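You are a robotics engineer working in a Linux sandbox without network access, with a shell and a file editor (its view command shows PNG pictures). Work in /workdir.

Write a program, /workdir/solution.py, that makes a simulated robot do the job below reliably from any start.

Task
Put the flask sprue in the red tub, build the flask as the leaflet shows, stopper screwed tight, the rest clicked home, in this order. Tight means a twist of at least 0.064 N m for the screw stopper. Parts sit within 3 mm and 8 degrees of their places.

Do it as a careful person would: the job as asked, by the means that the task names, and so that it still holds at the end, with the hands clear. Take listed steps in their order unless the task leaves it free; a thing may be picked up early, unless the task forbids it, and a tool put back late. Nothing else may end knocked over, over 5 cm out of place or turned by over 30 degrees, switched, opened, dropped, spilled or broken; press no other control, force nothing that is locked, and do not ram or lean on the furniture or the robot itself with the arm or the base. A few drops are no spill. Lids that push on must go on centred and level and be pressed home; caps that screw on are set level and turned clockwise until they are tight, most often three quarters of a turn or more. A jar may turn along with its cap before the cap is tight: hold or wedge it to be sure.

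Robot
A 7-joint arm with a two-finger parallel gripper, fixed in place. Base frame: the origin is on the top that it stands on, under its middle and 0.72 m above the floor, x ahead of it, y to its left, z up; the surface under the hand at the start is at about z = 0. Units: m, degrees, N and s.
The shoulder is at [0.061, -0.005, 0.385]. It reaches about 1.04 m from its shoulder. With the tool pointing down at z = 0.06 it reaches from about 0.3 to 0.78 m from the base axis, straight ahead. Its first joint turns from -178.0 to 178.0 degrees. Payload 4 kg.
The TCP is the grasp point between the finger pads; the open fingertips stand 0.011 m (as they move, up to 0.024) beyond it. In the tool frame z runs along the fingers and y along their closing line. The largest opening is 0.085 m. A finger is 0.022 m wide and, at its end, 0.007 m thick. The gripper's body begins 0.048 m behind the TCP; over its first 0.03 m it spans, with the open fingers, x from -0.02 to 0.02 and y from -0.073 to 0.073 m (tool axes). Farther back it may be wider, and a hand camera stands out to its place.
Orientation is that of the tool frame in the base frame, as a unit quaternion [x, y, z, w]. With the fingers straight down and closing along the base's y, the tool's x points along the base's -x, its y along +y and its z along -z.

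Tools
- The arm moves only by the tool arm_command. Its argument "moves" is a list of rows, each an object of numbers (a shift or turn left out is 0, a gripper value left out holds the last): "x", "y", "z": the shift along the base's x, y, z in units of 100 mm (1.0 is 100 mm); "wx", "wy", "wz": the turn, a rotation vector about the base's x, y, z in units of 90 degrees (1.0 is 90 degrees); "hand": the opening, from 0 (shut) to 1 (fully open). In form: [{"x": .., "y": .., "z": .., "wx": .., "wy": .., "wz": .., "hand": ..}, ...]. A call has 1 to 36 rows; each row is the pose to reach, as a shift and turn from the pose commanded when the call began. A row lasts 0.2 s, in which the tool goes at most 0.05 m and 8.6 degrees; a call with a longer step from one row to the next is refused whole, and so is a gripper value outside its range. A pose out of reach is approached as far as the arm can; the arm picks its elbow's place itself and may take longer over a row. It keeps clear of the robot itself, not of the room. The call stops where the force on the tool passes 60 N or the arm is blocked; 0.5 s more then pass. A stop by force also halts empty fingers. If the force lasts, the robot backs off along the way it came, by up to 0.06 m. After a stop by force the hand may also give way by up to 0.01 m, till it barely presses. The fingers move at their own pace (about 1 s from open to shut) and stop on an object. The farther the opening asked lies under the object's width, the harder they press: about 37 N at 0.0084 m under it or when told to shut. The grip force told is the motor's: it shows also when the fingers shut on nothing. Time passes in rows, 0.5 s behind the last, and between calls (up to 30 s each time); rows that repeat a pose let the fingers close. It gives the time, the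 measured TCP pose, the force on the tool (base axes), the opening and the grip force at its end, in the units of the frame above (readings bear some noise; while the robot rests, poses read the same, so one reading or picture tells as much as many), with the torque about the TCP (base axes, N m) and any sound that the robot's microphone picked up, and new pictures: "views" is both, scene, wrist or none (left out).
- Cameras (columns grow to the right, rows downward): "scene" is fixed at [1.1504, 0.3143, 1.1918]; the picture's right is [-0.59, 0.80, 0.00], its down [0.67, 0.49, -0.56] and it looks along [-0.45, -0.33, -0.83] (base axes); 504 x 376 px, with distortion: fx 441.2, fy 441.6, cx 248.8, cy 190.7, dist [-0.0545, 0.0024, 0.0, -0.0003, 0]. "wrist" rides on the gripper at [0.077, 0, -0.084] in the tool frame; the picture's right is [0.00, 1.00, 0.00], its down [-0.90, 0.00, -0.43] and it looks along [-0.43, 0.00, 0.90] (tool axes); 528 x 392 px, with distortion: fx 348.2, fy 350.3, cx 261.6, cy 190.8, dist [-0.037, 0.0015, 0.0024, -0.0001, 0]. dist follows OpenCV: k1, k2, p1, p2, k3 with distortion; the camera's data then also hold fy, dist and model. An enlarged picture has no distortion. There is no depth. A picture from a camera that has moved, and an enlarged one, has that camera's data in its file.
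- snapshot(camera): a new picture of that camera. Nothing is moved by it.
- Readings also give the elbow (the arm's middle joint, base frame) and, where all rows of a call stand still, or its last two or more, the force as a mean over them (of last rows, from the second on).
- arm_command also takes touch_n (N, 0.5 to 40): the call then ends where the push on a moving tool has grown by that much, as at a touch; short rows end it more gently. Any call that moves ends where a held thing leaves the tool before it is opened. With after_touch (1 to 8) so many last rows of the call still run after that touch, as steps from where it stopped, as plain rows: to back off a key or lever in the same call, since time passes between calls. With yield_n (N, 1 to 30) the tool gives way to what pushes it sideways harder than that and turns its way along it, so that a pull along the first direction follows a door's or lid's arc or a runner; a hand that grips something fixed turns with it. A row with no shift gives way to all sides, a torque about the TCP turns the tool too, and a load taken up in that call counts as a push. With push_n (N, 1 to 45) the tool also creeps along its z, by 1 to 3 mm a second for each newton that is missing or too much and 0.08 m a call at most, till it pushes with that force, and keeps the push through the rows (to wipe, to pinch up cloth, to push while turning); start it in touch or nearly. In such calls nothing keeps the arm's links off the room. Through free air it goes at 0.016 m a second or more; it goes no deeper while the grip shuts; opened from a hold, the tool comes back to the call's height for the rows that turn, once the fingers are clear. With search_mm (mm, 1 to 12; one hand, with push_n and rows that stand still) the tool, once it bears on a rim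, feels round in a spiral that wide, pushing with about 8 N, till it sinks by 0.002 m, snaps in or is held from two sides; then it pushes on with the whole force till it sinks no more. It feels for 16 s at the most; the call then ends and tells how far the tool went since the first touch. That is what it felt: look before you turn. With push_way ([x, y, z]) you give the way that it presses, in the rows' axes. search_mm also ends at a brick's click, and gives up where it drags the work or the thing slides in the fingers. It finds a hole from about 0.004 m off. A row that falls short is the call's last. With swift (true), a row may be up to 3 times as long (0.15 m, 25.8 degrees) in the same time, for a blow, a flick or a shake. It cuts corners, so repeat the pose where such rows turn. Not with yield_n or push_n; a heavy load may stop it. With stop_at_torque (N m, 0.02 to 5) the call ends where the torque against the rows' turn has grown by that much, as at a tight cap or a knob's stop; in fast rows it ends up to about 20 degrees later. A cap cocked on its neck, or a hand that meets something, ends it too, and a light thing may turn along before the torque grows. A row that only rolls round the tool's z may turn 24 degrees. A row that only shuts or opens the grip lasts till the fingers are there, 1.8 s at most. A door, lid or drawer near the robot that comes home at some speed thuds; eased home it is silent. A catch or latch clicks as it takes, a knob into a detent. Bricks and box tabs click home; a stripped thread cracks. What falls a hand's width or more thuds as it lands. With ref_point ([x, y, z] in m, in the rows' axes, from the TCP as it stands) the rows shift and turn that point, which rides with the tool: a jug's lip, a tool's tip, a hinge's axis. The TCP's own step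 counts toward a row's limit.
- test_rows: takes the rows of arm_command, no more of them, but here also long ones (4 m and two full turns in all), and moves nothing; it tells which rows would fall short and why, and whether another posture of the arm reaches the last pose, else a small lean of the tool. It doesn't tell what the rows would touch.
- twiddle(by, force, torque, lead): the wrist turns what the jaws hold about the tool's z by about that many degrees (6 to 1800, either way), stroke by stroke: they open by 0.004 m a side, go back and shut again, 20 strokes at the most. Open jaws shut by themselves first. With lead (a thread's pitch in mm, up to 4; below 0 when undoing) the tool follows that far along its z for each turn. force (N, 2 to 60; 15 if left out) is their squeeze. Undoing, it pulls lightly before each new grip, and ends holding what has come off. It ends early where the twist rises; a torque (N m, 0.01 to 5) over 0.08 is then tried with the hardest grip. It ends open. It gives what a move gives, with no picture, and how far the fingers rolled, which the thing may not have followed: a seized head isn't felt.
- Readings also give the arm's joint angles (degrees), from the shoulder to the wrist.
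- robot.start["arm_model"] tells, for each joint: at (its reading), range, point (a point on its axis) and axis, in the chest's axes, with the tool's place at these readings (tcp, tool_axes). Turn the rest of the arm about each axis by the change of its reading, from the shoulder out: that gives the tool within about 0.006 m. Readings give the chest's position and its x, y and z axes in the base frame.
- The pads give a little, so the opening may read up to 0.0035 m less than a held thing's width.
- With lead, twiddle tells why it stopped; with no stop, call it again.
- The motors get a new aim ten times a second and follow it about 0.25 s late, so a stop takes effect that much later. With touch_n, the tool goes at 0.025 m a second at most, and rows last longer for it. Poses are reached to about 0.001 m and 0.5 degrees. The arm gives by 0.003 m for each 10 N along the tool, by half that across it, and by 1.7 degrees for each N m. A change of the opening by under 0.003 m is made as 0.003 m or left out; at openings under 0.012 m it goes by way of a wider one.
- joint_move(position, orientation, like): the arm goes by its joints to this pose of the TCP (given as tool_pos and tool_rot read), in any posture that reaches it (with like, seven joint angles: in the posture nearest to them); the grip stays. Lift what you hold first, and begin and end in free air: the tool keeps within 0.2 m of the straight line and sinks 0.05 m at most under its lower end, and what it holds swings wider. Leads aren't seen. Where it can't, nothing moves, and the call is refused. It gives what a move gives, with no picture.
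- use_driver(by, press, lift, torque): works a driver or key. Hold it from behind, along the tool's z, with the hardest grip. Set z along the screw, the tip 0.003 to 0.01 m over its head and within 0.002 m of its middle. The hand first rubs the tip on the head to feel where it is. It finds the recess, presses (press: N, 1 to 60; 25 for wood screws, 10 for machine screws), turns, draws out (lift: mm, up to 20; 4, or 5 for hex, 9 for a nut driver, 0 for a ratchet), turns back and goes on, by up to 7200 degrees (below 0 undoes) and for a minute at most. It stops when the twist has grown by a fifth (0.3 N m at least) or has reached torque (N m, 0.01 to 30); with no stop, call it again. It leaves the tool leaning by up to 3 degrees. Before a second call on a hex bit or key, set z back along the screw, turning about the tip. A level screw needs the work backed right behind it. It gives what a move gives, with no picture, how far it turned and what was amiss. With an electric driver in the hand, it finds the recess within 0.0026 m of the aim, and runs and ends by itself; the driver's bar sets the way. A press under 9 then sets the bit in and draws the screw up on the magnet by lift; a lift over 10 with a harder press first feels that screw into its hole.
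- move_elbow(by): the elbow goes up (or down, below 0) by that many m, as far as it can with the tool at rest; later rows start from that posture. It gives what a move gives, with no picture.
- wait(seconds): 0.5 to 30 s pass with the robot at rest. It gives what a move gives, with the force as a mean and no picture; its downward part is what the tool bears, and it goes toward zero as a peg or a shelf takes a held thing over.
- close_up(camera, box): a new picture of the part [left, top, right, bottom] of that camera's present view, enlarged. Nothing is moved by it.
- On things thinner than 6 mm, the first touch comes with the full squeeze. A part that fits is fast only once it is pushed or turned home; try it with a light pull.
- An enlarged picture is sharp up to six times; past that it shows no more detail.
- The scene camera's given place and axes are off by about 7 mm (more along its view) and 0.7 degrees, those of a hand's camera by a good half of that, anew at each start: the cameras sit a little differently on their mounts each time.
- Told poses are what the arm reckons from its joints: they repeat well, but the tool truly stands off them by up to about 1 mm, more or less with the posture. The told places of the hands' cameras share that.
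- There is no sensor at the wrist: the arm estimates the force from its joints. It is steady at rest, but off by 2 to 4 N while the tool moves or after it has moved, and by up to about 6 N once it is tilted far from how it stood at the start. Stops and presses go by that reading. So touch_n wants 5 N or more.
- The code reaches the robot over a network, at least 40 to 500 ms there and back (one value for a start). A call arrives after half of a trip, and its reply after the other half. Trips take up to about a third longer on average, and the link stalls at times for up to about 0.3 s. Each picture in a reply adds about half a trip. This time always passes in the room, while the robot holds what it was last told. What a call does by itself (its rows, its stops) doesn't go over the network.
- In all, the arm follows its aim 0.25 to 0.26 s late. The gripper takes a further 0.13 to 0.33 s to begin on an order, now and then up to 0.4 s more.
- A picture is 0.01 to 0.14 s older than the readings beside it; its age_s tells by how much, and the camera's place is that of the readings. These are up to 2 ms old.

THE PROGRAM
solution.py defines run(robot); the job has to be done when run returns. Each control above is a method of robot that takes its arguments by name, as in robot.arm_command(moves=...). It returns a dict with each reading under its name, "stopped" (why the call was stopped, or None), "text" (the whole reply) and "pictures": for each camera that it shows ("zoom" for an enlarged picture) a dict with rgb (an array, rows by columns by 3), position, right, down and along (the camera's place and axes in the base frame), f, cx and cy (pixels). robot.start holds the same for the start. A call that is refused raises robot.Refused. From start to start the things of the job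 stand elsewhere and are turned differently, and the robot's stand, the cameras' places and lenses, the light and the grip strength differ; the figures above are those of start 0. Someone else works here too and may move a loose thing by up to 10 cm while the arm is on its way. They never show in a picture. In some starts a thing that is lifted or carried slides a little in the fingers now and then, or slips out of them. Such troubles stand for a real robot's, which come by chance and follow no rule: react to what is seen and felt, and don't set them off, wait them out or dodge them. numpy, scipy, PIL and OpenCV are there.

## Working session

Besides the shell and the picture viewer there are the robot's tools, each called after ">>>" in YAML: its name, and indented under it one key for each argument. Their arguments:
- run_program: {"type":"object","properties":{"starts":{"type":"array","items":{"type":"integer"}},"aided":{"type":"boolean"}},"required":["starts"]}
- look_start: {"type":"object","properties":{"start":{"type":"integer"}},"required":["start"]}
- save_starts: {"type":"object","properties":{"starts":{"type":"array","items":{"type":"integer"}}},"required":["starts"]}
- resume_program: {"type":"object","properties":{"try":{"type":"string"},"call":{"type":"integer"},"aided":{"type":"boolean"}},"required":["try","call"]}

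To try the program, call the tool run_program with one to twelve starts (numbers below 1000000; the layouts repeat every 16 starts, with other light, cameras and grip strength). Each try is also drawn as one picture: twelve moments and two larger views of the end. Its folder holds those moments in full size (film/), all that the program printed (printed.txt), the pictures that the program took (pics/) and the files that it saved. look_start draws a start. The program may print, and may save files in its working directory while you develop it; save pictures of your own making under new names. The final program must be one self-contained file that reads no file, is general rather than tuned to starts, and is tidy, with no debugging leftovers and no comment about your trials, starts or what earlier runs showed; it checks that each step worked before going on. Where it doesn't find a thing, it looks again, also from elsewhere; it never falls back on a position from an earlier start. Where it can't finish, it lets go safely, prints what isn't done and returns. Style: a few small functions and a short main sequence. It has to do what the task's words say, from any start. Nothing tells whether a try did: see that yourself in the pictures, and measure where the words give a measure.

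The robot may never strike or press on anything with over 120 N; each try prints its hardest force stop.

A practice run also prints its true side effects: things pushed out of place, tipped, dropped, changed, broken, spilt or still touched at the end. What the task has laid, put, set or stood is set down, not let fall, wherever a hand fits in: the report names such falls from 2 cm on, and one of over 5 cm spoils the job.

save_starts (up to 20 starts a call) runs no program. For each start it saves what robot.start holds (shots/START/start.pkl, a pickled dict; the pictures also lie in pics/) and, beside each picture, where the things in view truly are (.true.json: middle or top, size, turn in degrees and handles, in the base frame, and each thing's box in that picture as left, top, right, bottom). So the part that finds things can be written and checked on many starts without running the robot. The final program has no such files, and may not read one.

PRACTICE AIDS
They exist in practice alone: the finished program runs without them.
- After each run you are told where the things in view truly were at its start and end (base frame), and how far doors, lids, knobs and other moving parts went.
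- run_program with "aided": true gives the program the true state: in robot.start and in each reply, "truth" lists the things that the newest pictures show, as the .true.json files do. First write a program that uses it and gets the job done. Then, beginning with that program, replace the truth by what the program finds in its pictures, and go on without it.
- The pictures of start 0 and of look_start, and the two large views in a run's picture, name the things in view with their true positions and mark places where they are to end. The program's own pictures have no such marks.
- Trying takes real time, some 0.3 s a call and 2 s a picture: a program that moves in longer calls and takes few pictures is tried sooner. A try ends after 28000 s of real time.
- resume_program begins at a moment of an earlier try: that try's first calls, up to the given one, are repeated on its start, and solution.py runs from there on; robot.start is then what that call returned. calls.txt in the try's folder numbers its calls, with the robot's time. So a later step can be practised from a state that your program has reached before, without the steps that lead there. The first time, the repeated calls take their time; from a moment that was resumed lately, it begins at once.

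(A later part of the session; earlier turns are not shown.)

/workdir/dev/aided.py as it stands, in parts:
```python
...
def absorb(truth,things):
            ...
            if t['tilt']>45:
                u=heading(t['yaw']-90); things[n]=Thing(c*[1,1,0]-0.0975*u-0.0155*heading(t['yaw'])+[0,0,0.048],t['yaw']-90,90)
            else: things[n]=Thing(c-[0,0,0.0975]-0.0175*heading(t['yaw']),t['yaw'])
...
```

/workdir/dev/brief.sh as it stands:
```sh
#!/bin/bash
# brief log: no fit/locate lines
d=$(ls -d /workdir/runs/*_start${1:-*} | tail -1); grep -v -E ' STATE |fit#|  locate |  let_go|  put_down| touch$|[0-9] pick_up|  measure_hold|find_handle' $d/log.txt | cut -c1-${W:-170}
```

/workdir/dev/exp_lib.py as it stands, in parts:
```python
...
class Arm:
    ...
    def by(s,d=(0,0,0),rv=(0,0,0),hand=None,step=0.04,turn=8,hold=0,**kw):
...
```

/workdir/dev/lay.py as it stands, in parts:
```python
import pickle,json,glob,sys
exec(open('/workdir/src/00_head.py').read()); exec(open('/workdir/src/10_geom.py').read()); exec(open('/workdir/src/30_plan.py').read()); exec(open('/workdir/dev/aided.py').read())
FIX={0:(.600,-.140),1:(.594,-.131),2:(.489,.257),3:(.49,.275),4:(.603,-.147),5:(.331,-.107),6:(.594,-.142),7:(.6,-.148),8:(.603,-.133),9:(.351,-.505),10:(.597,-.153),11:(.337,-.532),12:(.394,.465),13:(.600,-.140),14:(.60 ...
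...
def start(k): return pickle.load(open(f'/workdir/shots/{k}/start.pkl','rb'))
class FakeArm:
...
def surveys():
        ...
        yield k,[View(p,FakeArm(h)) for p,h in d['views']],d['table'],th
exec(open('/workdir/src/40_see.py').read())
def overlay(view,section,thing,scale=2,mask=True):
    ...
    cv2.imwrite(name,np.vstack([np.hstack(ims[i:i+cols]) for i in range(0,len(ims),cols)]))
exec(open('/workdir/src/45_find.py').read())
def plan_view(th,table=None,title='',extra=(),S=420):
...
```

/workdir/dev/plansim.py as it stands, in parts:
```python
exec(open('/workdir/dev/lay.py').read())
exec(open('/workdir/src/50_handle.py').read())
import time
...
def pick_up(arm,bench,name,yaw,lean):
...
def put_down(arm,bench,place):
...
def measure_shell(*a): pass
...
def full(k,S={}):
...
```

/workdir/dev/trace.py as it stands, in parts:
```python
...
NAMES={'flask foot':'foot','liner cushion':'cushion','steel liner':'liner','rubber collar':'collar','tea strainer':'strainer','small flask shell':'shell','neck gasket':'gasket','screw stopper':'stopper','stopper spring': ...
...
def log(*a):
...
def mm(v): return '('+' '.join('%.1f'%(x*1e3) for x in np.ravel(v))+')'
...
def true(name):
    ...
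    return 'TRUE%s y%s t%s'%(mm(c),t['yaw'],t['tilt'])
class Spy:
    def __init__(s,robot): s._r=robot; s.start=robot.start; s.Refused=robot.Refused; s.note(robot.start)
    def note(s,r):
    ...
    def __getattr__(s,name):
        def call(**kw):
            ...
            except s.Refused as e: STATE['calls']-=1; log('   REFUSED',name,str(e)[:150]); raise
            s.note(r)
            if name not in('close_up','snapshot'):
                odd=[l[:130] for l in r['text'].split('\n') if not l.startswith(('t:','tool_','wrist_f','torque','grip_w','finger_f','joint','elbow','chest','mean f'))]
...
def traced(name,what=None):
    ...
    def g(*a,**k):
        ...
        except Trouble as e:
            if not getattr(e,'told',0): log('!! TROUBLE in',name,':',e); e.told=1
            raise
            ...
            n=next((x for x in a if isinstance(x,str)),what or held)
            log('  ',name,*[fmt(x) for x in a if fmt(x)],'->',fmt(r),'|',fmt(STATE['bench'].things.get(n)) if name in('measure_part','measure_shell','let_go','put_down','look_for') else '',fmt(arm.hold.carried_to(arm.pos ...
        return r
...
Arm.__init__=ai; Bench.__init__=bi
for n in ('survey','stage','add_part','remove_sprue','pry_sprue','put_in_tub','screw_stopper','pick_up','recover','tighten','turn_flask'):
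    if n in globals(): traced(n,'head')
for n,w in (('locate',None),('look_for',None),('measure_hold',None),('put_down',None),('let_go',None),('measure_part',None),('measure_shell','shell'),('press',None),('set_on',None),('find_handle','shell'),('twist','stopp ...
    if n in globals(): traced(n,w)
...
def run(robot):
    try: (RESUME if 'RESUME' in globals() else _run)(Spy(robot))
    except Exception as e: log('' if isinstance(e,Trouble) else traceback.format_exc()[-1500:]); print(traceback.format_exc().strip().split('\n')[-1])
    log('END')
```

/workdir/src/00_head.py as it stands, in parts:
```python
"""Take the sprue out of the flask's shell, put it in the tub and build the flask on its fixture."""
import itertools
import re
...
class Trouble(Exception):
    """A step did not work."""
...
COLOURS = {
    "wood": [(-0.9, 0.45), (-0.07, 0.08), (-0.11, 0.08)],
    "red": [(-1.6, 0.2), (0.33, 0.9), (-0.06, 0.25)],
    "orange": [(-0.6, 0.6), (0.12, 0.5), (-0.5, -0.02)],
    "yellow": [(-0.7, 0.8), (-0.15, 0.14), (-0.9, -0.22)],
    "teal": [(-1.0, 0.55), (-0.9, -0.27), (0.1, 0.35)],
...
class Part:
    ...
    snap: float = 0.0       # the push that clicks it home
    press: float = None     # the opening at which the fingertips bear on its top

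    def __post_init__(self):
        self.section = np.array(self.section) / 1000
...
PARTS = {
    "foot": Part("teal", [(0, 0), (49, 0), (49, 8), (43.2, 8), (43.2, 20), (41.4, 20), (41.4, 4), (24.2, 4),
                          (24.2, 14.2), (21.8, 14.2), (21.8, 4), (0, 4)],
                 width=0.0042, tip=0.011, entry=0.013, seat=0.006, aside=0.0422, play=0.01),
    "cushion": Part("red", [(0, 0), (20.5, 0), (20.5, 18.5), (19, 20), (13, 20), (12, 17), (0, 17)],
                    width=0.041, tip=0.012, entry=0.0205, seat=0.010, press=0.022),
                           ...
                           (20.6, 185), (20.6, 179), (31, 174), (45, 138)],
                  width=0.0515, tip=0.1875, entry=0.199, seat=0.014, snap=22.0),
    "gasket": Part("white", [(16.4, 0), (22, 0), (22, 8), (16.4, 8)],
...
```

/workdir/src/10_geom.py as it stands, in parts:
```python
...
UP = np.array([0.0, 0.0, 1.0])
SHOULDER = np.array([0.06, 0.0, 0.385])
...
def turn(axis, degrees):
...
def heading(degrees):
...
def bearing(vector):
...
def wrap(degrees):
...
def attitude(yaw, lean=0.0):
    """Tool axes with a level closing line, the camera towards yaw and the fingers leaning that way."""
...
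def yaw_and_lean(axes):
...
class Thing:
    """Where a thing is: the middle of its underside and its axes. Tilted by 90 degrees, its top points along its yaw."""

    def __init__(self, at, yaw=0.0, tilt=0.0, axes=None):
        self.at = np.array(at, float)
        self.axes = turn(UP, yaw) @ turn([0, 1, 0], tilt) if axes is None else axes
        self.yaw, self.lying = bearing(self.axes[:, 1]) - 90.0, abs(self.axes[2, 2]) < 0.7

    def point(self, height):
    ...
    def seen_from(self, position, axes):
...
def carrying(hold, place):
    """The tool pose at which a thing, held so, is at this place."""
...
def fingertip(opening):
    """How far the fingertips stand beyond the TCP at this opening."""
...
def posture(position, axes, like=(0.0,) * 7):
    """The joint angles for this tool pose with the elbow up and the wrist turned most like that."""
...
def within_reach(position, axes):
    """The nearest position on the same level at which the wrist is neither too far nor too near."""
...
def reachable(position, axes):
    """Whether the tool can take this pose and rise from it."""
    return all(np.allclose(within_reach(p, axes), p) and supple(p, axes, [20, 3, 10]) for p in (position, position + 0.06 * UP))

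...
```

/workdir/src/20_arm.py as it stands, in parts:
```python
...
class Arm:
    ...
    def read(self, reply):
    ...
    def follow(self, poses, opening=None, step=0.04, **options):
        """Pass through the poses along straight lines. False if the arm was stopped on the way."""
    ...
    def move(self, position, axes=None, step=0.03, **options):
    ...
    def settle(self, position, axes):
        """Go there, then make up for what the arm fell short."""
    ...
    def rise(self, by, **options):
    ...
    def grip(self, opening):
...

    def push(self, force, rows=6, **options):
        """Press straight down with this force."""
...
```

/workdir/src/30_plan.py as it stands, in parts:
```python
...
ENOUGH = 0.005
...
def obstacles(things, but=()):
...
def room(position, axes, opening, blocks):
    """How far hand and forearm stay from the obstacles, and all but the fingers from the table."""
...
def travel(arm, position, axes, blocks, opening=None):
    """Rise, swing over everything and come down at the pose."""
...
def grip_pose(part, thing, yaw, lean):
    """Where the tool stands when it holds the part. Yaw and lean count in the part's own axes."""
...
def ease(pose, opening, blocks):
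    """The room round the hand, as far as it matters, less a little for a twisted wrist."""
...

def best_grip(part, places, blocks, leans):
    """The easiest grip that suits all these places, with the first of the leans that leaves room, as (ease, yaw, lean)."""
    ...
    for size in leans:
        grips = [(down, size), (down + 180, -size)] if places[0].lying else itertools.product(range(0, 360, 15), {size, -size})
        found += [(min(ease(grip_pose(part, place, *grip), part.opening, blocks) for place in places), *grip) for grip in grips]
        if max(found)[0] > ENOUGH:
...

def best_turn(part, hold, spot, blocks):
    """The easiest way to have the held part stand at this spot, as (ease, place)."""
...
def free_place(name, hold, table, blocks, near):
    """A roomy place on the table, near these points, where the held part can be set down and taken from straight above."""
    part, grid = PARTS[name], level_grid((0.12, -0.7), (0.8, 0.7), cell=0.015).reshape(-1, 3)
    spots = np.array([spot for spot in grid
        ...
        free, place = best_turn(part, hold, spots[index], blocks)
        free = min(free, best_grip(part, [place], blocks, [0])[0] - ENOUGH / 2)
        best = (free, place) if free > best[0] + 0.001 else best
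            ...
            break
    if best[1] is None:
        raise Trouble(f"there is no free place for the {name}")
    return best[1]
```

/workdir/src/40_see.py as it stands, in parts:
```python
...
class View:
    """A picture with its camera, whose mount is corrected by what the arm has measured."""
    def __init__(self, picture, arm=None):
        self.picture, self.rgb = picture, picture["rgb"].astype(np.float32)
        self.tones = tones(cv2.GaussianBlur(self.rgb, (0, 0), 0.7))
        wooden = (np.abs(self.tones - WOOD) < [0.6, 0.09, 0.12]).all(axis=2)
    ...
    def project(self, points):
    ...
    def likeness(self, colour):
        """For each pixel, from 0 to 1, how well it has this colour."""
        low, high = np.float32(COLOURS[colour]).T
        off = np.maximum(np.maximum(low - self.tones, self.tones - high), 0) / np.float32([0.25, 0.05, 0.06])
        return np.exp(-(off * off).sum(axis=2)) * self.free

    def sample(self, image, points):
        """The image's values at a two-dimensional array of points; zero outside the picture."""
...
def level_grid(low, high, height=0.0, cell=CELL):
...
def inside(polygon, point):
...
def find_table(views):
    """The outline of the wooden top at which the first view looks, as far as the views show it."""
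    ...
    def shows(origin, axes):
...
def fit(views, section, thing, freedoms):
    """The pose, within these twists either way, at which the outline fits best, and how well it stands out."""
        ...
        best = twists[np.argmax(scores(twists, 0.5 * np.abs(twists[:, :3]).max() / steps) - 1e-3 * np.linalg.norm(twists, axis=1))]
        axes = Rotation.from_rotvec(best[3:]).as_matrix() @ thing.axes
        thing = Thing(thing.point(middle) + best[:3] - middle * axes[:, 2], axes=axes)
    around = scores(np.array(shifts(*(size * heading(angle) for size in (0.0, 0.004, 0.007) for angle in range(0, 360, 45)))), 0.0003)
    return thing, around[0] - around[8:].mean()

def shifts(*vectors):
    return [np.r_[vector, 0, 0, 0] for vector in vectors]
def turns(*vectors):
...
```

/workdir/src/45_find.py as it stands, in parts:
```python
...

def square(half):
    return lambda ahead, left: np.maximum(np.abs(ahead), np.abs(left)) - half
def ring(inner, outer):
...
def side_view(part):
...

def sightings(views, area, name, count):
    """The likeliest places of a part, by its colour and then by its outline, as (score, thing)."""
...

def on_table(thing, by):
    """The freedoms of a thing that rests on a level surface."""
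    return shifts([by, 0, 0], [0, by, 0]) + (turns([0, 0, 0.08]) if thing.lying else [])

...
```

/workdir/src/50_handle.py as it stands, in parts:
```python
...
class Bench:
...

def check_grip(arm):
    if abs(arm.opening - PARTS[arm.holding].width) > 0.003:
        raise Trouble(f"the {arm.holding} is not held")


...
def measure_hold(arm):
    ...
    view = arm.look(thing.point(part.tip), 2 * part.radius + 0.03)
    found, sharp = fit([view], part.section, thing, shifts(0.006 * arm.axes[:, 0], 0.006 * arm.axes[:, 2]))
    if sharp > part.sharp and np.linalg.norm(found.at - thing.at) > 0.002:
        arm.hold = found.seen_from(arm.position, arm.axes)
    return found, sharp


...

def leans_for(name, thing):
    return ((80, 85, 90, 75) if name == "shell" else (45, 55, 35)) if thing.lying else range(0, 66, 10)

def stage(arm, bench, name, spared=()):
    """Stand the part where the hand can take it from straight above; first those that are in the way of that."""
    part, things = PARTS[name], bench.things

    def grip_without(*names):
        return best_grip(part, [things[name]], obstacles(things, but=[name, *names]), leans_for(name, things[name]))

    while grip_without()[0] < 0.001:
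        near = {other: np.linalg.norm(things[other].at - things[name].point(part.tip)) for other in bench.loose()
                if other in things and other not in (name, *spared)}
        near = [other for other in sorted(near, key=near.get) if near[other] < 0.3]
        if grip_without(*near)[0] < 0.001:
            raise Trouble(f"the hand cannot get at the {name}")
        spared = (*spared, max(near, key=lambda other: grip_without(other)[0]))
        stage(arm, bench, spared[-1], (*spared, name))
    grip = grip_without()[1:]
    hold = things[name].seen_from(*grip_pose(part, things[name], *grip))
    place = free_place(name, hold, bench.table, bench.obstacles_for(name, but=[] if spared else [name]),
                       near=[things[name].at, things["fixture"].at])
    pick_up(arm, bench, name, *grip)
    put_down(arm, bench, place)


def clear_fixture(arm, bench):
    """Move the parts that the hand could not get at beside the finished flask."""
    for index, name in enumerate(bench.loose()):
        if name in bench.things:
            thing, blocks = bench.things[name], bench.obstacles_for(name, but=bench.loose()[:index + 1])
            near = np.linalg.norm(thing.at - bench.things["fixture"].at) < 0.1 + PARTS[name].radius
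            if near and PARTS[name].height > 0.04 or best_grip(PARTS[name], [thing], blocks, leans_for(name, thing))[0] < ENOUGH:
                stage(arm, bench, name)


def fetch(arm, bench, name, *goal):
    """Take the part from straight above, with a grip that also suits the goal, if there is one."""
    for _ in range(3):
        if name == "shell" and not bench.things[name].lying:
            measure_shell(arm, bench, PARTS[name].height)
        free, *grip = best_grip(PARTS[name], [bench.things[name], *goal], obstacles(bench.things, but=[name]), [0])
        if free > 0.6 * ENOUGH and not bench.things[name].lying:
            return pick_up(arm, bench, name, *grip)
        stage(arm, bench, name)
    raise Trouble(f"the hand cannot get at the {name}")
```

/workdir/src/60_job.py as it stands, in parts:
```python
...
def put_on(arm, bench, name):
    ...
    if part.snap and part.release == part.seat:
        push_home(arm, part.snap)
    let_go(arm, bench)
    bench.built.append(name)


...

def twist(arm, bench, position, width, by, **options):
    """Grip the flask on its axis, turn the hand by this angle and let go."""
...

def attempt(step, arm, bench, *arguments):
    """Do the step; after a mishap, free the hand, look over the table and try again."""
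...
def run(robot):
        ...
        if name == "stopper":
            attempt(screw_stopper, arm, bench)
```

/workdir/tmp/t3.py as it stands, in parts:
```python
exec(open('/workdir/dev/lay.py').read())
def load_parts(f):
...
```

View /workdir/tmp/a.png

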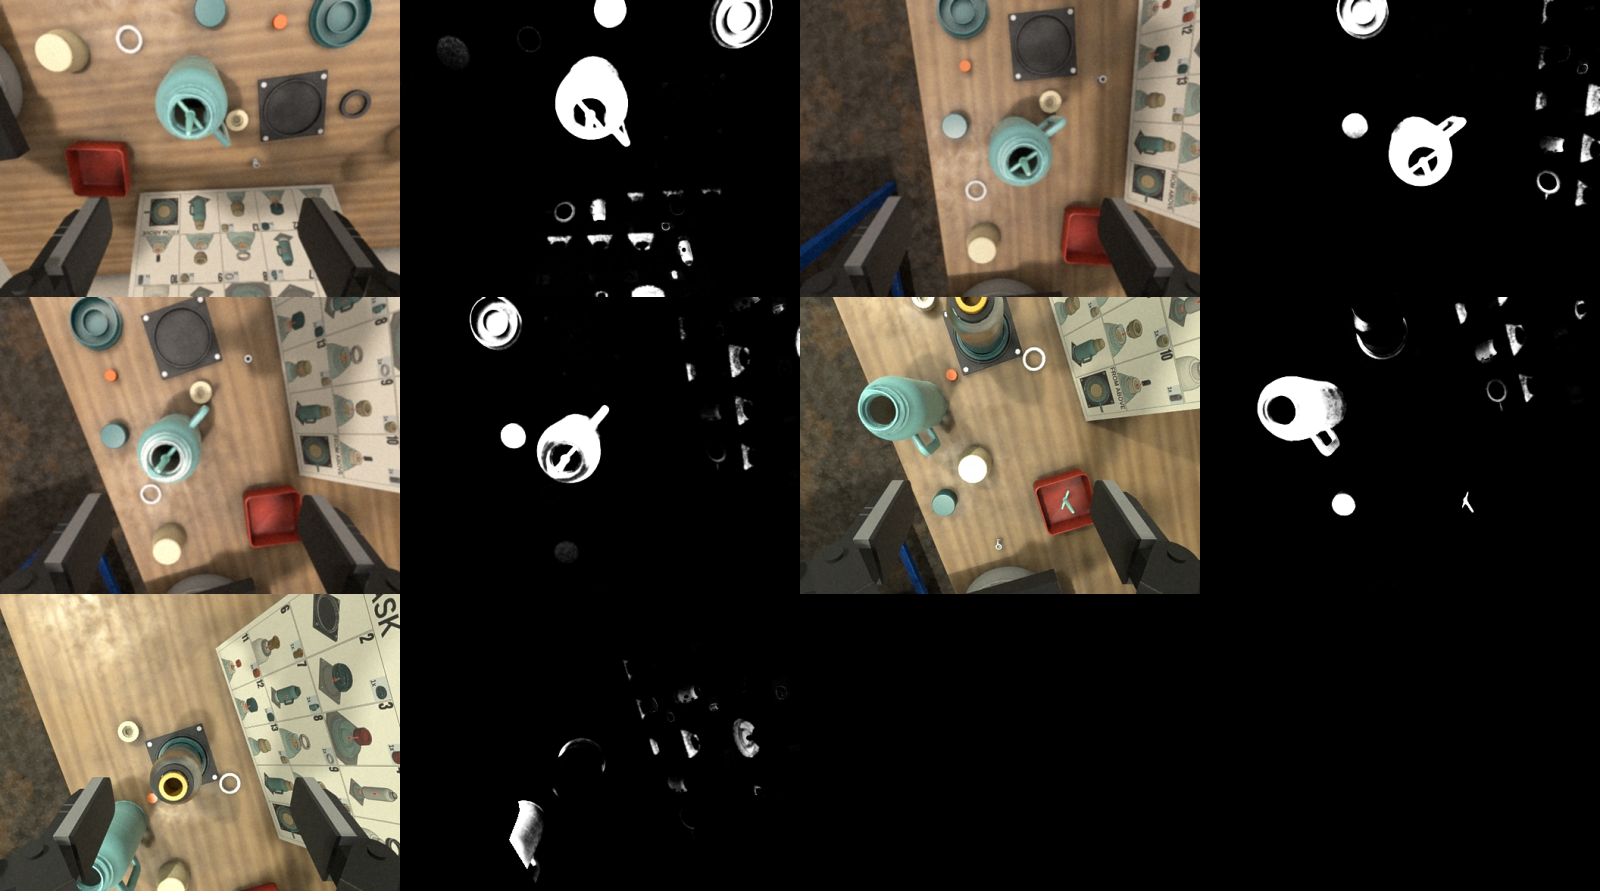

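```bash
cd /workdir && cat >> dev/lay.py <<'EOF'
def load_parts(f):
    d=pickle.load(open(f,'rb')); d['views']=[View(p,FakeArm(h,d['mount'])) for p,h in d['views']]
    d['true']={}; absorb(list(d['raw'].values()),d['true']); d['things']={n:Thing(a,axes=x) for n,(a,x) in d['things'].items()}; return d
EOF
python - <<'EOF'
def sub(f,a,b,n=1):
    s=open(f).read(); assert s.count(a)>=1,(f,a); open(f,'w').write(s.replace(a,b,n))
sub('/workdir/src/40_see.py','''        low, high = np.float32(COLOURS[colour]).T
        off = np.maximum(np.maximum(low - self.tones, self.tones - high), 0) / np.float32([0.25, 0.05, 0.06])
        return np.exp(-(off * off).sum(axis=2)) * self.free
''','''        if colour not in self.known:
            low, high = np.float32(COLOURS[colour]).T
            off = np.maximum(np.maximum(low - self.tones, self.tones - high), 0) / np.float32([0.25, 0.05, 0.06])
            self.known[colour] = np.exp(-(off * off).sum(axis=2)) * self.free
        return self.known[colour]
''')
sub('/workdir/src/40_see.py','''        self.picture, self.rgb = picture, picture["rgb"].astype(np.float32)
''','''        self.picture, self.rgb, self.known = picture, picture["rgb"].astype(np.float32), {}
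''')
f='/workdir/src/45_find.py'
s=open(f).read()
a=s.index('def sightings('); b=s.index('def on_table(')
s=s[:a]+'''def silhouette_score(views, part, thing):
    """How much more of the part's colour there is inside its silhouette than just round it."""
    skin = thing.at + (part.section[:, None, :1] * ROUND + part.section[:, None, 1:] * UP).reshape(-1, 3) @ thing.axes.T
    own, shown = np.zeros(3), np.ones(3)
    for view in views:
        hull = cv2.convexHull(np.int32(view.project(skin).round()))
        (left, top), (right, bottom) = np.maximum([hull.min(axis=(0, 1)) - 8, hull.max(axis=(0, 1)) + 8], 0)
        zones = np.zeros_like(view.free[top:bottom, left:right], np.uint8)
        if zones.size:
            cv2.fillConvexPoly(cv2.polylines(zones, [hull - [left, top]], True, 1, 10), hull - [left, top], 2)
            own += np.bincount(zones.ravel(), view.likeness(part.colour)[top:bottom, left:right].ravel(), 3)
            shown += np.bincount(zones.ravel(), view.free[top:bottom, left:right].ravel(), 3)
    return (own / shown) @ [0, -1, 1]


def slide_to_silhouette(views, part, thing):
    """Slide and turn the thing over the table while its silhouette fits better; returns (score, thing)."""
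    best = silhouette_score(views, part, thing), thing
    for step in part.radius * np.array([0.5, 0.5, 0.25, 0.25, 0.12, 0.12, 0.06]):
        tries = [twisted(best[1], part.height / 2, sign * twist) for twist in on_table(best[1], step) for sign in (1, -1)]
        best = max([best, *((silhouette_score(views, part, other), other) for other in tries)], key=lambda pair: pair[0])
    return best


def sightings(views, area, name, count):
    """The likeliest places of a part, by its colour and then by its outline, as (score, thing)."""
    part = PARTS[name]
    widest = part.section[part.section[:, 0] > 0.8 * part.radius]
    outer, level = widest[np.argmax(widest[:, 1])]
    hollow = part.section[:, 0].min() if part.aside else 0.0
    guesses = [(score, Thing(at)) for score, at, _ in
               matches(views, area, part.colour, level, ring(hollow or -1.0, outer), outer, count=count)]
    if name == "shell":
        guesses += [(score, Thing(at + part.radius * UP - part.height / 2 * heading(yaw), yaw, 90.0)) for score, at, yaw in
                    matches(views, area, part.colour, part.radius, side_view(part), 0.11, range(0, 360, 5))]
        guesses = [slide_to_silhouette(views, part, thing) for _, thing in guesses]
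    found = []
    for score, thing in guesses:
        top = thing.point(part.height)[None, None]
        near = sorted((view for view in views if view.sample(view.free, top)[0, 0] > 0.5),
                      key=lambda view: np.linalg.norm(view.origin - top))[:2]
        if near:
            thing, sharp = max((fit([view], part.section, thing, on_table(thing, 0.008)) for view in near), key=lambda pair: pair[1])
            found.append((score + 2 * sharp, thing))
    return found


'''+s[b:]
open(f,'w').write(s)
sub('/workdir/src/40_see.py','''        axes = Rotation.from_rotvec(best[3:]).as_matrix() @ thing.axes
        thing = Thing(thing.point(middle) + best[:3] - middle * axes[:, 2], axes=axes)
''','''        thing = twisted(thing, middle, best)
''')
sub('/workdir/src/40_see.py','''def shifts(*vectors):''','''def twisted(thing, height, twist):
    """The thing after a small shift and a small turn about its axis's point at this height."""
    axes = Rotation.from_rotvec(twist[3:]).as_matrix() @ thing.axes
    return Thing(thing.point(height) + twist[:3] - height * axes[:, 2], axes=axes)


def shifts(*vectors):''')
sub('/workdir/src/45_find.py','''def square(half):''','''ROUND = np.array([heading(angle) for angle in range(0, 360, 20)])


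def square(half):''')
sub('/workdir/src/45_find.py','''(turns([0, 0, 0.08]) if thing.lying else [])''','''(turns([0, 0, 10 * by]) if thing.lying else [])''')
EOF
cat > tmp/t4.py <<'EOF'
exec(open('/workdir/dev/lay.py').read())
import time
def rep(tag,views,table,true):
    t=time.time(); s=sightings(views,table,'shell',3); T=true['shell']
    print(tag,len(views),'L' if T.lying else 'S',' '.join('%s%.2f(%.0f)'%('L' if th.lying else 'S',sc,1e3*np.linalg.norm(th.point(.19)-T.point(.19))) for sc,th in sorted(s,key=lambda p:-p[0])),'%.1fs'%(time.time()-t))
for f in sorted(glob.glob('/workdir/runs/04[12]*/parts*.pkl')):
    d=load_parts(f)
    if 'shell' in d['names']: rep(f[14:],d['views'],d['table'],d['true'])
for k,views,table,th in surveys():
    if 'shell' in th: rep(k,views,table,th)
EOF
python tmp/t4.py
```

```text
041_start0/parts1.pkl 9 L L1.18(2) S0.46(153) S0.44(155) S0.37(199) 4.3s
041_start13/parts1.pkl 9 S S1.02(1) S1.00(1) L0.50(157) S0.34(301) 4.3s
042_start0/parts1.pkl 9 L L1.18(1) S0.45(153) S0.45(153) S0.37(199) 4.2s
042_start0/parts10.pkl 9 S S0.80(3) S0.80(3) L0.46(190) S0.32(23) 4.1s
042_start0/parts2.pkl 1 S S0.90(2) S0.89(2) S0.41(18) L0.38(163) 0.9s
042_start0/parts5.pkl 9 S S0.82(3) S0.81(3) S0.80(3) L0.39(167) 4.0s
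042_start0/parts6.pkl 9 S S0.87(2) S0.87(2) S0.66(2) L0.41(182) 4.0s
042_start0/parts9.pkl 1 S S0.82(2) S0.80(2) S0.79(2) L0.42(200) 0.9s
042_start13/parts1.pkl 9 S S1.01(1) S1.01(1) L0.49(158) S0.34(301) 4.1s
042_start13/parts4.pkl 1 S S0.82(1) S0.81(1) L0.40(193) S0.26(40) 0.9s
042_start13/parts5.pkl 9 S S0.88(1) S0.88(3) S0.87(3) L0.44(200) 3.4s
042_start13/parts6.pkl 9 S S0.81(3) S0.81(3) S0.79(3) L0.41(173) 3.5s
042_start13/parts7.pkl 1 S S0.85(1) S0.85(1) L0.42(199) S0.25(43) 0.9s
042_start13/parts8.pkl 9 S S0.88(3) S0.85(3) S0.84(3) L0.45(193) 4.2s
042_start8/parts1.pkl 9 L L1.22(2) S0.47(204) S0.39(151) S0.37(343) 3.9s
042_start8/parts2.pkl 1 S S0.90(1) S0.84(1) S0.83(1) L0.46(155) 1.0s
042_start8/parts3.pkl 9 S S0.79(4) S0.75(4) L0.46(177) S0.46(39) 4.0s
042_start8/parts4.pkl 9 S S0.81(4) S0.75(4) L0.47(176) S0.45(39) 4.0s
042_start8/parts5.pkl 9 S S0.75(4) S0.74(4) L0.45(179) S0.44(39) 3.7s
16 8 L L1.14(6) S0.41(151) S0.38(193) S0.38(193) 3.7s
17 8 L L0.89(4) S0.45(151) S0.44(198) S0.28(527) 3.8s
20 8 L L1.24(5) S0.51(150) S0.47(211) S0.47(211) 3.5s
21 8 L L1.23(1) S0.46(310) S0.41(210) S0.40(148) 3.9s
22 8 S S0.83(6) S0.83(6) L0.47(198) S0.27(435) 3.8s
23 8 L L1.23(2) S0.43(210) S0.32(444) S0.31(153) 3.7s
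24 8 L L1.15(2) S0.44(206) S0.43(149) S0.43(152) 3.1s
25 8 L L0.92(10) S0.50(187) S0.46(147) S0.32(356) 3.6s
26 8 L L1.24(4) S0.52(200) S0.42(161) S0.36(177) 3.2s
27 8 S S0.89(4) S0.88(4) S0.88(4) L0.50(191) 3.4s
28 8 L L1.13(2) S0.51(209) S0.44(147) S0.43(146) 4.9s
29 8 S S0.92(5) S0.78(5) S0.73(5) L0.46(194) 3.2s
```

```bash
cd /workdir
python - <<'EOF'
def sub(f,a,b,n=1):
    s=open(f).read(); assert s.count(a)>=1,(f,a); open(f,'w').write(s.replace(a,b,n))
f='/workdir/src/50_handle.py'
sub(f,'''def check_grip(arm):
    if abs(arm.opening - PARTS[arm.holding].width) > 0.003:
        raise Trouble(f"the {arm.holding} is not held")
''','''def check_grip(arm):
    if not arm.gripping() or arm.holding in PARTS and abs(arm.opening - PARTS[arm.holding].width) > 0.005:
        raise Trouble(f"the {arm.holding} is not held")
''')
sub('/workdir/src/20_arm.py','''    def push(self''','''    def gripping(self):
        return self.squeeze > 5 and self.opening > 0.001

    def push(self''')
sub(f,'''    found, sharp = fit([view], part.section, thing, shifts(0.006 * arm.axes[:, 0], 0.006 * arm.axes[:, 2]))
    if sharp > part.sharp and np.linalg.norm(found.at - thing.at) > 0.002:
        arm.hold = found.seen_from(arm.position, arm.axes)
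    return found, sharp
''','''    (_, unmoved), (found, sharp) = (fit([view], part.section, thing, shifts(*(by * arm.axes.T[::2]))) for by in (0.001, 0.007))
    if sharp > max(part.sharp, 1.4 * unmoved):
        arm.hold = found.seen_from(arm.position, arm.axes)
''')
sub('/workdir/src/30_plan.py','''        grips = [(down, size), (down + 180, -size)] if places[0].lying else itertools.product(range(0, 360, 15), {size, -size})
''','''        grips = [(down, size), (down + 180, -size)] if places[0].lying else itertools.product(part.yaws, {size, -size})
''')
sub('/workdir/src/00_head.py','''    press: float = None     # the opening at which the fingertips bear on its top
''','''    press: float = None     # the opening at which the fingertips bear on its top
    yaws: tuple = tuple(range(0, 360, 15))      # the ways round that the hand may take it
''')
sub('/workdir/src/00_head.py','''seat=0.014, snap=22.0),''','''seat=0.014, snap=22.0, yaws=(60, 75, 90, 105, 120, 240, 255, 270, 285, 300)),''')
f='/workdir/src/60_job.py'
sub(f,'''    for _ in range(3):
        lower(arm, part.release)
        if underside(arm) < part.release + 0.002:
            return
        arm.push(8, rows=3, search_mm=4)
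        arm.push(2, rows=3)
    raise Trouble(f"the {name} does not go in")
''','''    for _ in range(4):
        lower(arm, part.release)
        if underside(arm) < part.release + 0.0025:
            return
        arm.push(8, rows=3, search_mm=4)
        arm.push(2, rows=3)
        if underside(arm) > part.release + 0.0025:
            arm.move(np.r_[position[:2], arm.position[2] + 0.002], step=0.002)
    raise Trouble(f"the {name} does not go in")
''')
s=open(f).read()
a=s.index('def twist('); b=s.index('def attempt(')
s=s[:a]+'''def grip_flask(arm, bench, tip, width, yaw):
    """Grip the flask on its axis, with the fingertips at this height."""
    position = np.r_[bench.things["shell"].at[:2], tip + fingertip(width)]
    axes = attitude(bearing(position - SHOULDER) + yaw)
    travel(arm, position + 0.045 * UP, axes, obstacles(bench.things), width + 0.014)
    arm.settle(position, axes)


def roll(arm, by, **options):
    arm.follow([(arm.position, turn(UP, angle) @ arm.axes) for angle in np.linspace(0, by, int(abs(by) / 2.5) + 2)[1:]], **options)


def tighten(arm, bench):
    """One stroke on the stopper, under a push that wedges the flask in its nest; true if the twist ended it early."""
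    part = PARTS["stopper"]
    grip_flask(arm, bench, part.seat + part.tip, part.width, 40)
    arm.grip(part.width - 0.009)
    arm.push(10, rows=3)
    before = yaw_and_lean(arm.axes)[0]
    roll(arm, -80, push_n=10, push_way=[0, 0, -1], stop_at_torque=0.2)
    stuck = "torque" in (arm.stopped or "") and wrap(before - yaw_and_lean(arm.axes)[0]) < 15
    arm.push(2, rows=3)
    arm.grip(part.opening)
    arm.rise(0.04)
    return stuck


def screw_stopper(arm, bench):
    """Screw the stopper down until it twice withstands far more than the twist asked, or takes the flask along."""
    part, things = PARTS["stopper"], bench.things
    high = things["stopper"].at[2] - part.seat
    if high > 0.002:
        grip_flask(arm, bench, part.release + part.tip, part.width, 60)
        arm.read(arm.robot.twiddle(by=660, force=15, torque=0.075, lead=3))
        arm.rise(0.03)
        things["stopper"] = Thing(np.r_[things["stopper"].at[:2], part.seat])
    measure_shell(arm, bench, part.seat + part.height)
    held = 0
    for _ in range(16):
        before, stuck = things["shell"].yaw, tighten(arm, bench)
        measure_shell(arm, bench, part.seat + part.height)
        held = held + 1 if stuck or wrap(before - things["shell"].yaw) > 4.0 else 0
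        if held == 2:
            break
    if held < 2 or measure_part(arm, bench, "stopper") > 0.002:
        raise Trouble("the stopper is not tight")


def align_handle(arm, bench):
    """Turn the flask in its nest until the handle points as the leaflet shows."""
    for _ in range(4):
        measure_shell(arm, bench, PARTS["stopper"].seat + PARTS["stopper"].height)
        off = wrap(bench.handle_yaw() - bench.things["shell"].yaw)
        if abs(off) < 3.0:
            return
        grip_flask(arm, bench, 0.1945, 0.062, -off / 2)
        arm.grip(0.053)
        roll(arm, off)
        arm.grip(0.076)
        arm.rise(0.05)
    raise Trouble("the handle does not point as the leaflet shows")


def recover(arm, bench):
    """Free the hand without dropping anything and lift it clear."""
    if arm.holding in PARTS and arm.gripping():
        arm.rise(0.04)
        name = arm.holding
        put_down(arm, bench, free_place(name, arm.hold, bench.table, bench.obstacles_for(name, but=[]), [arm.position * [1, 1, 0]]))
    else:
        arm.holding = None
        arm.grip(min(arm.opening + 0.008, 0.085))
        arm.rise(0.05)


'''+s[b:]
s=s.replace('''            attempt(screw_stopper, arm, bench)
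''','''            attempt(screw_stopper, arm, bench)
            attempt(align_handle, arm, bench)
''')
s=s.replace('''        push_home(arm, part.snap)
    let_go(arm, bench)''','''        push_home(arm, part.snap)
        if not arm.heard and part.press is None:
            raise Trouble(f"the {name} did not click home")
    let_go(arm, bench)''')
open(f,'w').write(s)

f='/workdir/dev/trace.py'
sub(f,'''            s.note(r)
            if name''','''            s.note(r); slide(name,r)
            if name''')
sub(f,'''class Spy:''','''def slide(call,r):
    arm=STATE['arm']; n=arm.holding if arm else None
    if 'tool_pos' not in r or not r.get('truth'): return
    t=next((t for t in r['truth'] if NAMES[t['name']]==n),None)
    if not n: STATE['in']=None
    if not t: return
    ax=Rotation.from_quat(r['tool_rot']).as_matrix(); c=(np.array(t['centre'])-r['tool_pos'])@ax; old=STATE.get('in')
    if old and old[0]==n and np.linalg.norm(c-old[1])>0.002: log('   ~SLIDE',n,call,'by(tool)',mm(c-old[1]),'by(base)',mm(ax@(c-old[1])),'tilt',old[2],t['tilt'],'z%.0f'%(t['centre'][2]*1e3),'w%.1f sq%.0f'%(r['grip_width']*1e3,r['finger_force']))
    if not old or old[0]!=n or np.linalg.norm(c-old[1])>0.002: STATE['in']=(n,c,t['tilt'])
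class Spy:''')
sub(f,"log('!! TROUBLE in',name,':',e)","log('!! TROUBLE in',name,':',e,'w%.1f sq%.0f'%(arm.opening*1e3,arm.squeeze))")
sub(f,"' w%.1f'%(arm.opening*1e3) if arm.holding","' w%.1f sq%.0f'%(arm.opening*1e3,arm.squeeze) if arm.holding")
sub(f,"'tighten','turn_flask'","'align_handle'")
sub(f,"('twist','stopper')","('tighten','stopper')")
sub(f,"    try: (RESUME","    try: (RESUME")
EOF
./build.sh dev/trace.py; timeout 570 python dev/plansim.py 2>&1 | cut -c1-200 | grep -E "TROUBLE|tight|shell\[0"
```

```text
2 0 TROUBLE there is no free place for the shell
```

```bash
cd /workdir && python - <<'EOF'
def sub(f,a,b,n=1):
    s=open(f).read(); assert s.count(a)>=1,(f,a); open(f,'w').write(s.replace(a,b,n))
sub('/workdir/src/10_geom.py','''        self.axes = turn(UP, yaw) @ turn([0, 1, 0], tilt) if axes is None else axes
        self.yaw, self.lying = bearing(self.axes[:, 1]) - 90.0, abs(self.axes[2, 2]) < 0.7
''','''        self.axes = turn(UP, yaw) @ turn([0, 1, 0], tilt) @ turn(UP, spin) if axes is None else axes
        self.lying = abs(self.axes[2, 2]) < 0.7
        self.yaw = bearing(self.axes[:, 2 if self.lying else 0])
''')
sub('/workdir/src/10_geom.py','tilt=0.0, axes=None','tilt=0.0, spin=0.0, axes=None')
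sub('/workdir/src/45_find.py','heading(yaw), yaw, 90.0))','heading(yaw), yaw, 90.0, 61.0))')
sub('/workdir/dev/aided.py',"t['yaw']-90,90)","t['yaw']-90,90,61)")
EOF
cat > tmp/t5.py <<'EOF'
import sys; sys.argv=['x']; __name__='x'
exec(open('/workdir/dev/plansim.py').read())
th=full(2); th.pop('sprue',None); table=find_table([View(start(2)['pictures']['scene'])])
b=Bench.__new__(Bench); b.things=th; b.built=[]; name='shell'; part=PARTS[name]
g=best_grip(part,[th[name]],obstacles(th,but=[name]),leans_for(name,th[name])); print(g)
hold=th[name].seen_from(*grip_pose(part,th[name],*g[1:]))
blocks=b.obstacles_for(name,but=[name])
grid=level_grid((0.12, -0.7), (0.8, 0.7), cell=0.015).reshape(-1, 3)
spots = np.array([spot for spot in grid if 0.32 < np.linalg.norm((spot - SHOULDER)[:2]) < 0.66 and inside(table, spot) > part.radius + 0.03])
wide = blocks[:, 2] + 0.03 * (blocks[:, 3] > 0.08) + 0.04 * (name == "shell") * (blocks[:, 3] > 0.03)
gaps = (np.linalg.norm(spots[:, None, :2] - blocks[:, :2], axis=2) - wide).min(axis=1) - part.radius
print(len(spots),(gaps>0.008).sum())
for s in spots[np.argsort(-gaps)[:5]]:
    f,p=best_turn(part,hold,s,blocks); print(s,f,best_grip(part,[p],blocks,[0]))
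cv2.imwrite('tmp/b.png',np.hstack([plan_view(th,table,extra=spots[gaps>0.008])[100:500],cv2.resize(start(2)['pictures']['scene']['rgb'][:,:,::-1],(536,400))]))
EOF
python tmp/t5.py
```

```text
(np.float64(0.014198500042208727), np.float64(-61.0), 80)
715 15
[0.3   0.215 0.   ] -1.0 (np.float64(0.01781855042535302), 60, 0)
[0.285 0.23  0.   ] -1.0 (np.float64(0.0178562959860841), 60, 0)
[0.27  0.245 0.   ] -1.0 (np.float64(0.017893987053549956), 60, 0)
[0.3  0.23 0.  ] -1.0 (np.float64(0.01783781124764869), 60, 0)
[0.315 0.2   0.   ] -1.0 (np.float64(0.017781075768775148), 60, 0)
```

View /workdir/tmp/b.png

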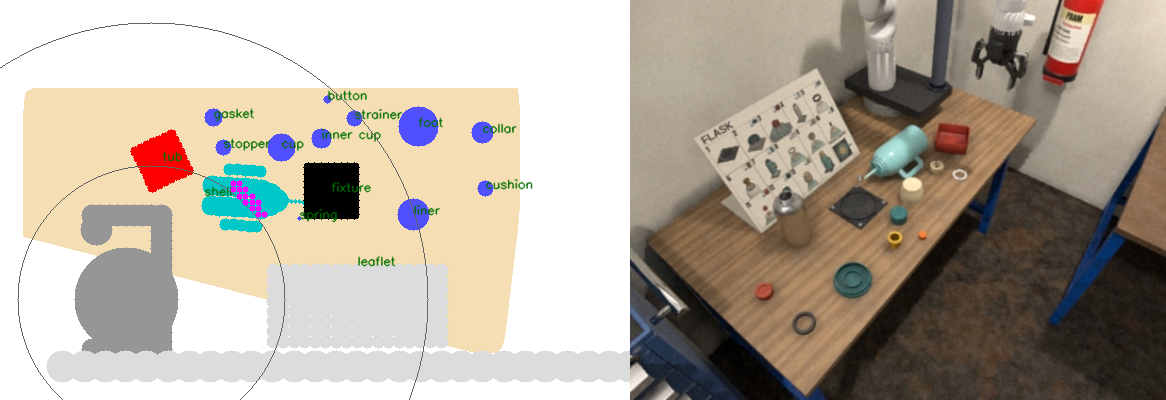

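```bash
cd /workdir && cat >> tmp/t5.py <<'EOF'
s=spots[np.argsort(-gaps)[0]]
for yaw in range(0,360,15):
    p,a=carrying(hold,Thing(s,yaw)); print(yaw,round(yaw_and_lean(a)[0]),np.allclose(within_reach(p,a),p),posture(p,a).round(),posture(p+.06*UP,a)[4:].round(),'%.0f'%(1e3*room(p,a,part.opening,blocks)))
EOF
python tmp/t5.py | tail -24
```

```text
0 -61 True [  80.   67.    0.   93.   39.   96. -167.] [  39.  100. -164.] 99
15 -46 True [  87.   65.    0.  105.   46.   87. -172.] [  46.   91. -168.] 96
30 -31 True [ 94.  64.   0. 116.  55.  80. 180.] [  54.   83. -175.] 84
45 -16 True [101.  65.   0. 129.  66.  74. 167.] [ 64.  77. 174.] 65
60 -1 False [108.  71.   0. 141.  79.  72. 148.] [ 77.  73. 156.] -7
75 14 False [114.  85.   0. 153. -87. -77. -59.] [-88. -76. -54.] -35
90 29 False [116. 115.   0. 164. -80. -94. -98.] [ -85.  -99. -133.] -43
105 44 False [ -3. 143.   0. 168. -66. 128. -44.] [-49. 109. -10.] -86
120 59 False [-33. 104.   0. 161.  80. -88.  85.] [ 80. -90.  97.] -80
135 74 False [ -28.   80.    0.  150.  -90.   74. -130.] [ -88.   74. -137.] -75
150 89 True [ -22.   69.    0.  137.  -75.   72. -154.] [ -73.   74. -162.] -65
165 104 True [ -15.   65.    0.  125.  -63.   75. -171.] [ -61.   79. -177.] -57
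180 119 True [ -8.  64.   0. 113. -52.  82. 178.] [-52.  86. 173.] -45
195 134 True [ -1.  65.   0. 101. -44.  90. 170.] [-44.  94. 167.] -20
210 149 True [  6.  68.   0.  90. -37.  98. 166.] [-37. 102. 163.] 19
225 164 True [ 14.  70.   0.  80. -30. 106. 165.] [-31. 110. 163.] 17
240 179 True [ 21.  73.   0.  71. -24. 114. 166.] [-24. 117. 164.] 4
255 194 True [ 28.  75.   0.  63. -16. 120. 169.] [-17. 124. 168.] 4
270 209 True [ 36.  77.   0.  59.  -8. 124. 175.] [ -8. 127. 174.] 4
285 224 True [  43.   77.    0.   58.    1.  125. -179.] [   1.  129. -179.] 17
300 239 True [  50.   76.    0.   60.   10.  123. -173.] [  11.  127. -172.] 47
315 254 True [  58.   75.    0.   65.   18.  118. -168.] [  19.  122. -167.] 63
330 269 True [  65.   72.    0.   73.   26.  112. -165.] [  26.  115. -164.] 82
345 -76 True [  72.   69.    0.   82.   32.  104. -165.] [  33.  108. -163.] 98
```

```bash
cd /workdir && python - <<'EOF'
def sub(f,a,b,n=1):
    s=open(f).read(); assert s.count(a)>=1,(f,a); open(f,'w').write(s.replace(a,b,n))
sub('/workdir/src/10_geom.py','[20, 3, 10]','[20, 3, 3]')
f='/workdir/src/30_plan.py'
s=open(f).read()
a=s.index('def best_grip('); b=s.index('def best_turn(')
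s=s[:a]+'''def best_grip(part, places, blocks, lean=0):
    """The easiest grip with this lean that suits all these places, as (ease, yaw, lean)."""
    yaws = [bearing(-places[0].axes[2]) + 180 * (lean < 0)] if places[0].lying else part.yaws
    return max((min(ease(grip_pose(part, place, yaw, lean), part.opening, blocks) for place in places), yaw, lean) for yaw in yaws)


def grips(name, thing, blocks):
    """The grips (ease, yaw, lean) that leave room for the hand: the roomy ones with the best lean first."""
    sizes = ((80, 85, 90, 75) if name == "shell" else (45, 55, 35)) if thing.lying else range(0, 66, 10)
    found = [grip for size in sizes
             for grip in sorted((best_grip(PARTS[name], [thing], blocks, lean) for lean in {size, -size}), reverse=True)]
    return sorted((grip for grip in found if grip[0] > 0.001), key=lambda grip: -min(grip[0], ENOUGH))


'''+s[b:]
s=s.replace('best_grip(part, [place], blocks, [0])','best_grip(part, [place], blocks)')
s=s.replace('''    if best[1] is None:
        raise Trouble(f"there is no free place for the {name}")
''','')
s=s.replace('if 0.32 < np.linalg.norm((spot - SHOULDER)[:2]) < 0.66','if 0.3 < np.linalg.norm((spot - SHOULDER)[:2]) < 0.66')
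s=s.replace('taken from straight above."""\n    part, grid','taken from straight above; or None."""\n    part, grid')
open(f,'w').write(s)
f='/workdir/src/50_handle.py'
s=open(f).read()
a=s.index('def leans_for('); b=s.index('def fetch(')
s=s[:a]+'''def stage(arm, bench, name, spared=()):
    """Stand the part where the hand can take it from straight above; first those that are in the way of that."""
    part, things = PARTS[name], bench.things

    def grips_without(*names):
        return grips(name, things[name], obstacles(things, but=[name, *names]))

    while not grips_without():
        near = {other: np.linalg.norm(things[other].at - things[name].point(part.tip)) for other in bench.loose()
                if other in things and other not in (name, *spared)}
        near = [other for other in sorted(near, key=near.get) if near[other] < 0.3]
        if not grips_without(*near):
            raise Trouble(f"the hand cannot get at the {name}")
        spared = (*spared, max(near, key=lambda other: len(grips_without(other))))
        stage(arm, bench, spared[-1], (*spared, name))
    blocks = bench.obstacles_for(name, but=[] if spared else [name])
    for _, *grip in grips_without():
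        hold = things[name].seen_from(*grip_pose(part, things[name], *grip))
        place = free_place(name, hold, bench.table, blocks, near=[things[name].at, things["fixture"].at])
        if place:
            pick_up(arm, bench, name, *grip)
            return put_down(arm, bench, place)
    raise Trouble(f"there is no free place for the {name}")


def clear_fixture(arm, bench):
    """Move the parts that the hand could not get at beside the finished flask."""
    for index, name in enumerate(bench.loose()):
        if name in bench.things:
            thing, blocks = bench.things[name], bench.obstacles_for(name, but=bench.loose()[:index + 1])
            near = np.linalg.norm(thing.at - bench.things["fixture"].at) < 0.1 + PARTS[name].radius
            if near and PARTS[name].height > 0.04 or not any(grip[0] > 0.6 * ENOUGH for grip in grips(name, thing, blocks)):
                stage(arm, bench, name)


'''+s[b:]
s=s.replace('obstacles(bench.things, but=[name]), [0])','obstacles(bench.things, but=[name]))')
open(f,'w').write(s)
f='/workdir/src/60_job.py'
s=open(f).read()
a=s.index('def recover('); b=s.index('def attempt(')
s=s[:a]+'''def recover(arm, bench):
    """Free the hand without dropping anything and lift it clear."""
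    name = arm.holding
    if name in PARTS and arm.gripping():
        arm.rise(0.04)
        place = free_place(name, arm.hold, bench.table, bench.obstacles_for(name, but=[]), [arm.position * [1, 1, 0]])
        with contextlib.suppress(Trouble):
            return place and put_down(arm, bench, place)
    if arm.holding and arm.gripping():
        lower(arm, -0.012)
    arm.holding = None
    arm.grip(min(arm.opening + 0.008, 0.085))
    arm.rise(0.05)


'''+s[b:]
s=s.replace('''        with contextlib.suppress(Trouble):
            return place and put_down(arm, bench, place)
''','''        if place:
            with contextlib.suppress(Trouble):
                return put_down(arm, bench, place)
''')
open(f,'w').write(s)
sub('/workdir/src/00_head.py','import itertools','import contextlib\nimport itertools')
EOF
./build.sh dev/trace.py; timeout 570 python dev/plansim.py 2>&1 | cut -c1-230
```

```text
0 2 shell[85,6]>>(0.41,-0.19) cushion[10,8]>>(0.71,-0.02) | | liner[10,134]>>(0.71,0.01) collar[40,32]>>(0.71,-0.02) strainer[40,58]>>(0.71,-0.04) stopper[0,4]
1 2 shell[-80,42]>>(0.39,-0.16) foot[30,42]>>(0.68,0.04) | | liner[10,81]>>(0.71,-0.01) collar[30,36]>>(0.71,-0.02)
2 2 shell[80,15]>>(0.27,0.23) cushion[30,22]>>(0.62,0.31) | spring[-10,6]>>(0.44,0.14) | collar[40,32]>>(0.63,0.31)
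3 2 foot[30,42]>>(0.56,0.43) | | strainer[20,65]>>(0.62,0.32)
4 2 shell[80,22]>>(0.41,-0.17) | | liner[20,123]>>(0.71,-0.01) collar[30,36]>>(0.71,-0.02) button[-10,22]>>(0.41,-0.13) cup[-30,12]>>(0.35,-0.11)
5 2 shell[80,24]>>(0.53,-0.13) cushion[-50,4]>>(0.26,-0.23) | | liner[-20,67]>>(0.21,-0.26) collar[-10,37]>>(0.21,-0.26) stopper[10,40]>>(0.50,-0.17)
6 2 cushion[10,9]>>(0.69,-0.02) | | liner[10,121]>>(0.69,-0.01) collar[40,32]>>(0.71,-0.02) strainer[50,41]>>(0.71,-0.04) stopper[-10,41]>>(0.39,-0.07) spring[-10,9]>>(0.53,-0.25) cup[-30,24]>>(0.41,-0.10)
7 2 shell[-80,47]>>(0.41,-0.17) | | liner[20,123]>>(0.71,-0.01) collar[50,27]>>(0.71,-0.02) strainer[30,63]>>(0.71,-0.04) cup[-20,31]>>(0.39,-0.08)
8 2 shell[80,27]>>(0.39,-0.11) cushion[30,29]>>(0.71,-0.02) | | liner[20,115]>>(0.69,0.01) strainer[20,65]>>(0.71,-0.02) stopper[-30,13]>>(0.44,-0.17) cup[-30,44]>>(0.36,-0.04)
9 3 shell[80,27]>>(0.15,-0.41) cushion[40,41]>>(0.50,-0.49) | | liner[10,81]>>(0.51,-0.47) collar[30,36]>>(0.51,-0.47) strainer[0,5] spring[-10,7]>>(0.39,-0.38) inner cup[-10,9]>>(0.50,-0.47)
10 2 shell[90,4]>>(0.41,-0.13) cushion[40,19]>>(0.71,-0.05) | | liner[30,151]>>(0.71,-0.02) collar[20,30]>>(0.71,-0.04) gasket[-10,11]>>(0.42,-0.16) button[-10,21]>>(0.45,-0.04) cup[-20,46]>>(0.36,-0.07)
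11 2 | | liner[30,123]>>(0.51,-0.46) collar[10,23]>>(0.51,-0.47) strainer[30,63]>>(0.50,-0.49) stopper[0,7] inner cup[-20,11]>>(0.47,-0.47)
12 2 shell[80,22]>>(0.26,0.35) | | liner[10,122]>>(0.32,0.61) collar[40,32]>>(0.33,0.59) strainer[10,39]>>(0.35,0.59) gasket[0,7] spring[-10,9]>>(0.30,0.55)
13 2 | | liner[40,20]>>(0.62,0.01) strainer[40,58]>>(0.71,0.02) gasket[0,7] spring[-30,26]>>(0.44,-0.10) button[-10,7]>>(0.54,-0.02) inner cup[-10,19]>>(0.47,-0.05)
14 2 shell[80,27]>>(0.41,0.23) foot[10,28]>>(0.50,0.41) | | liner[40,153]>>(0.53,0.40) spring[20,46]>>(0.59,0.38)
15 2 shell[-90,27]>>(0.39,-0.11) | | collar[30,27]>>(0.71,-0.05) strainer[30,63]>>(0.71,-0.07) gasket[50,5]>>(0.44,-0.22) cup[-20,47]>>(0.39,-0.08)
```

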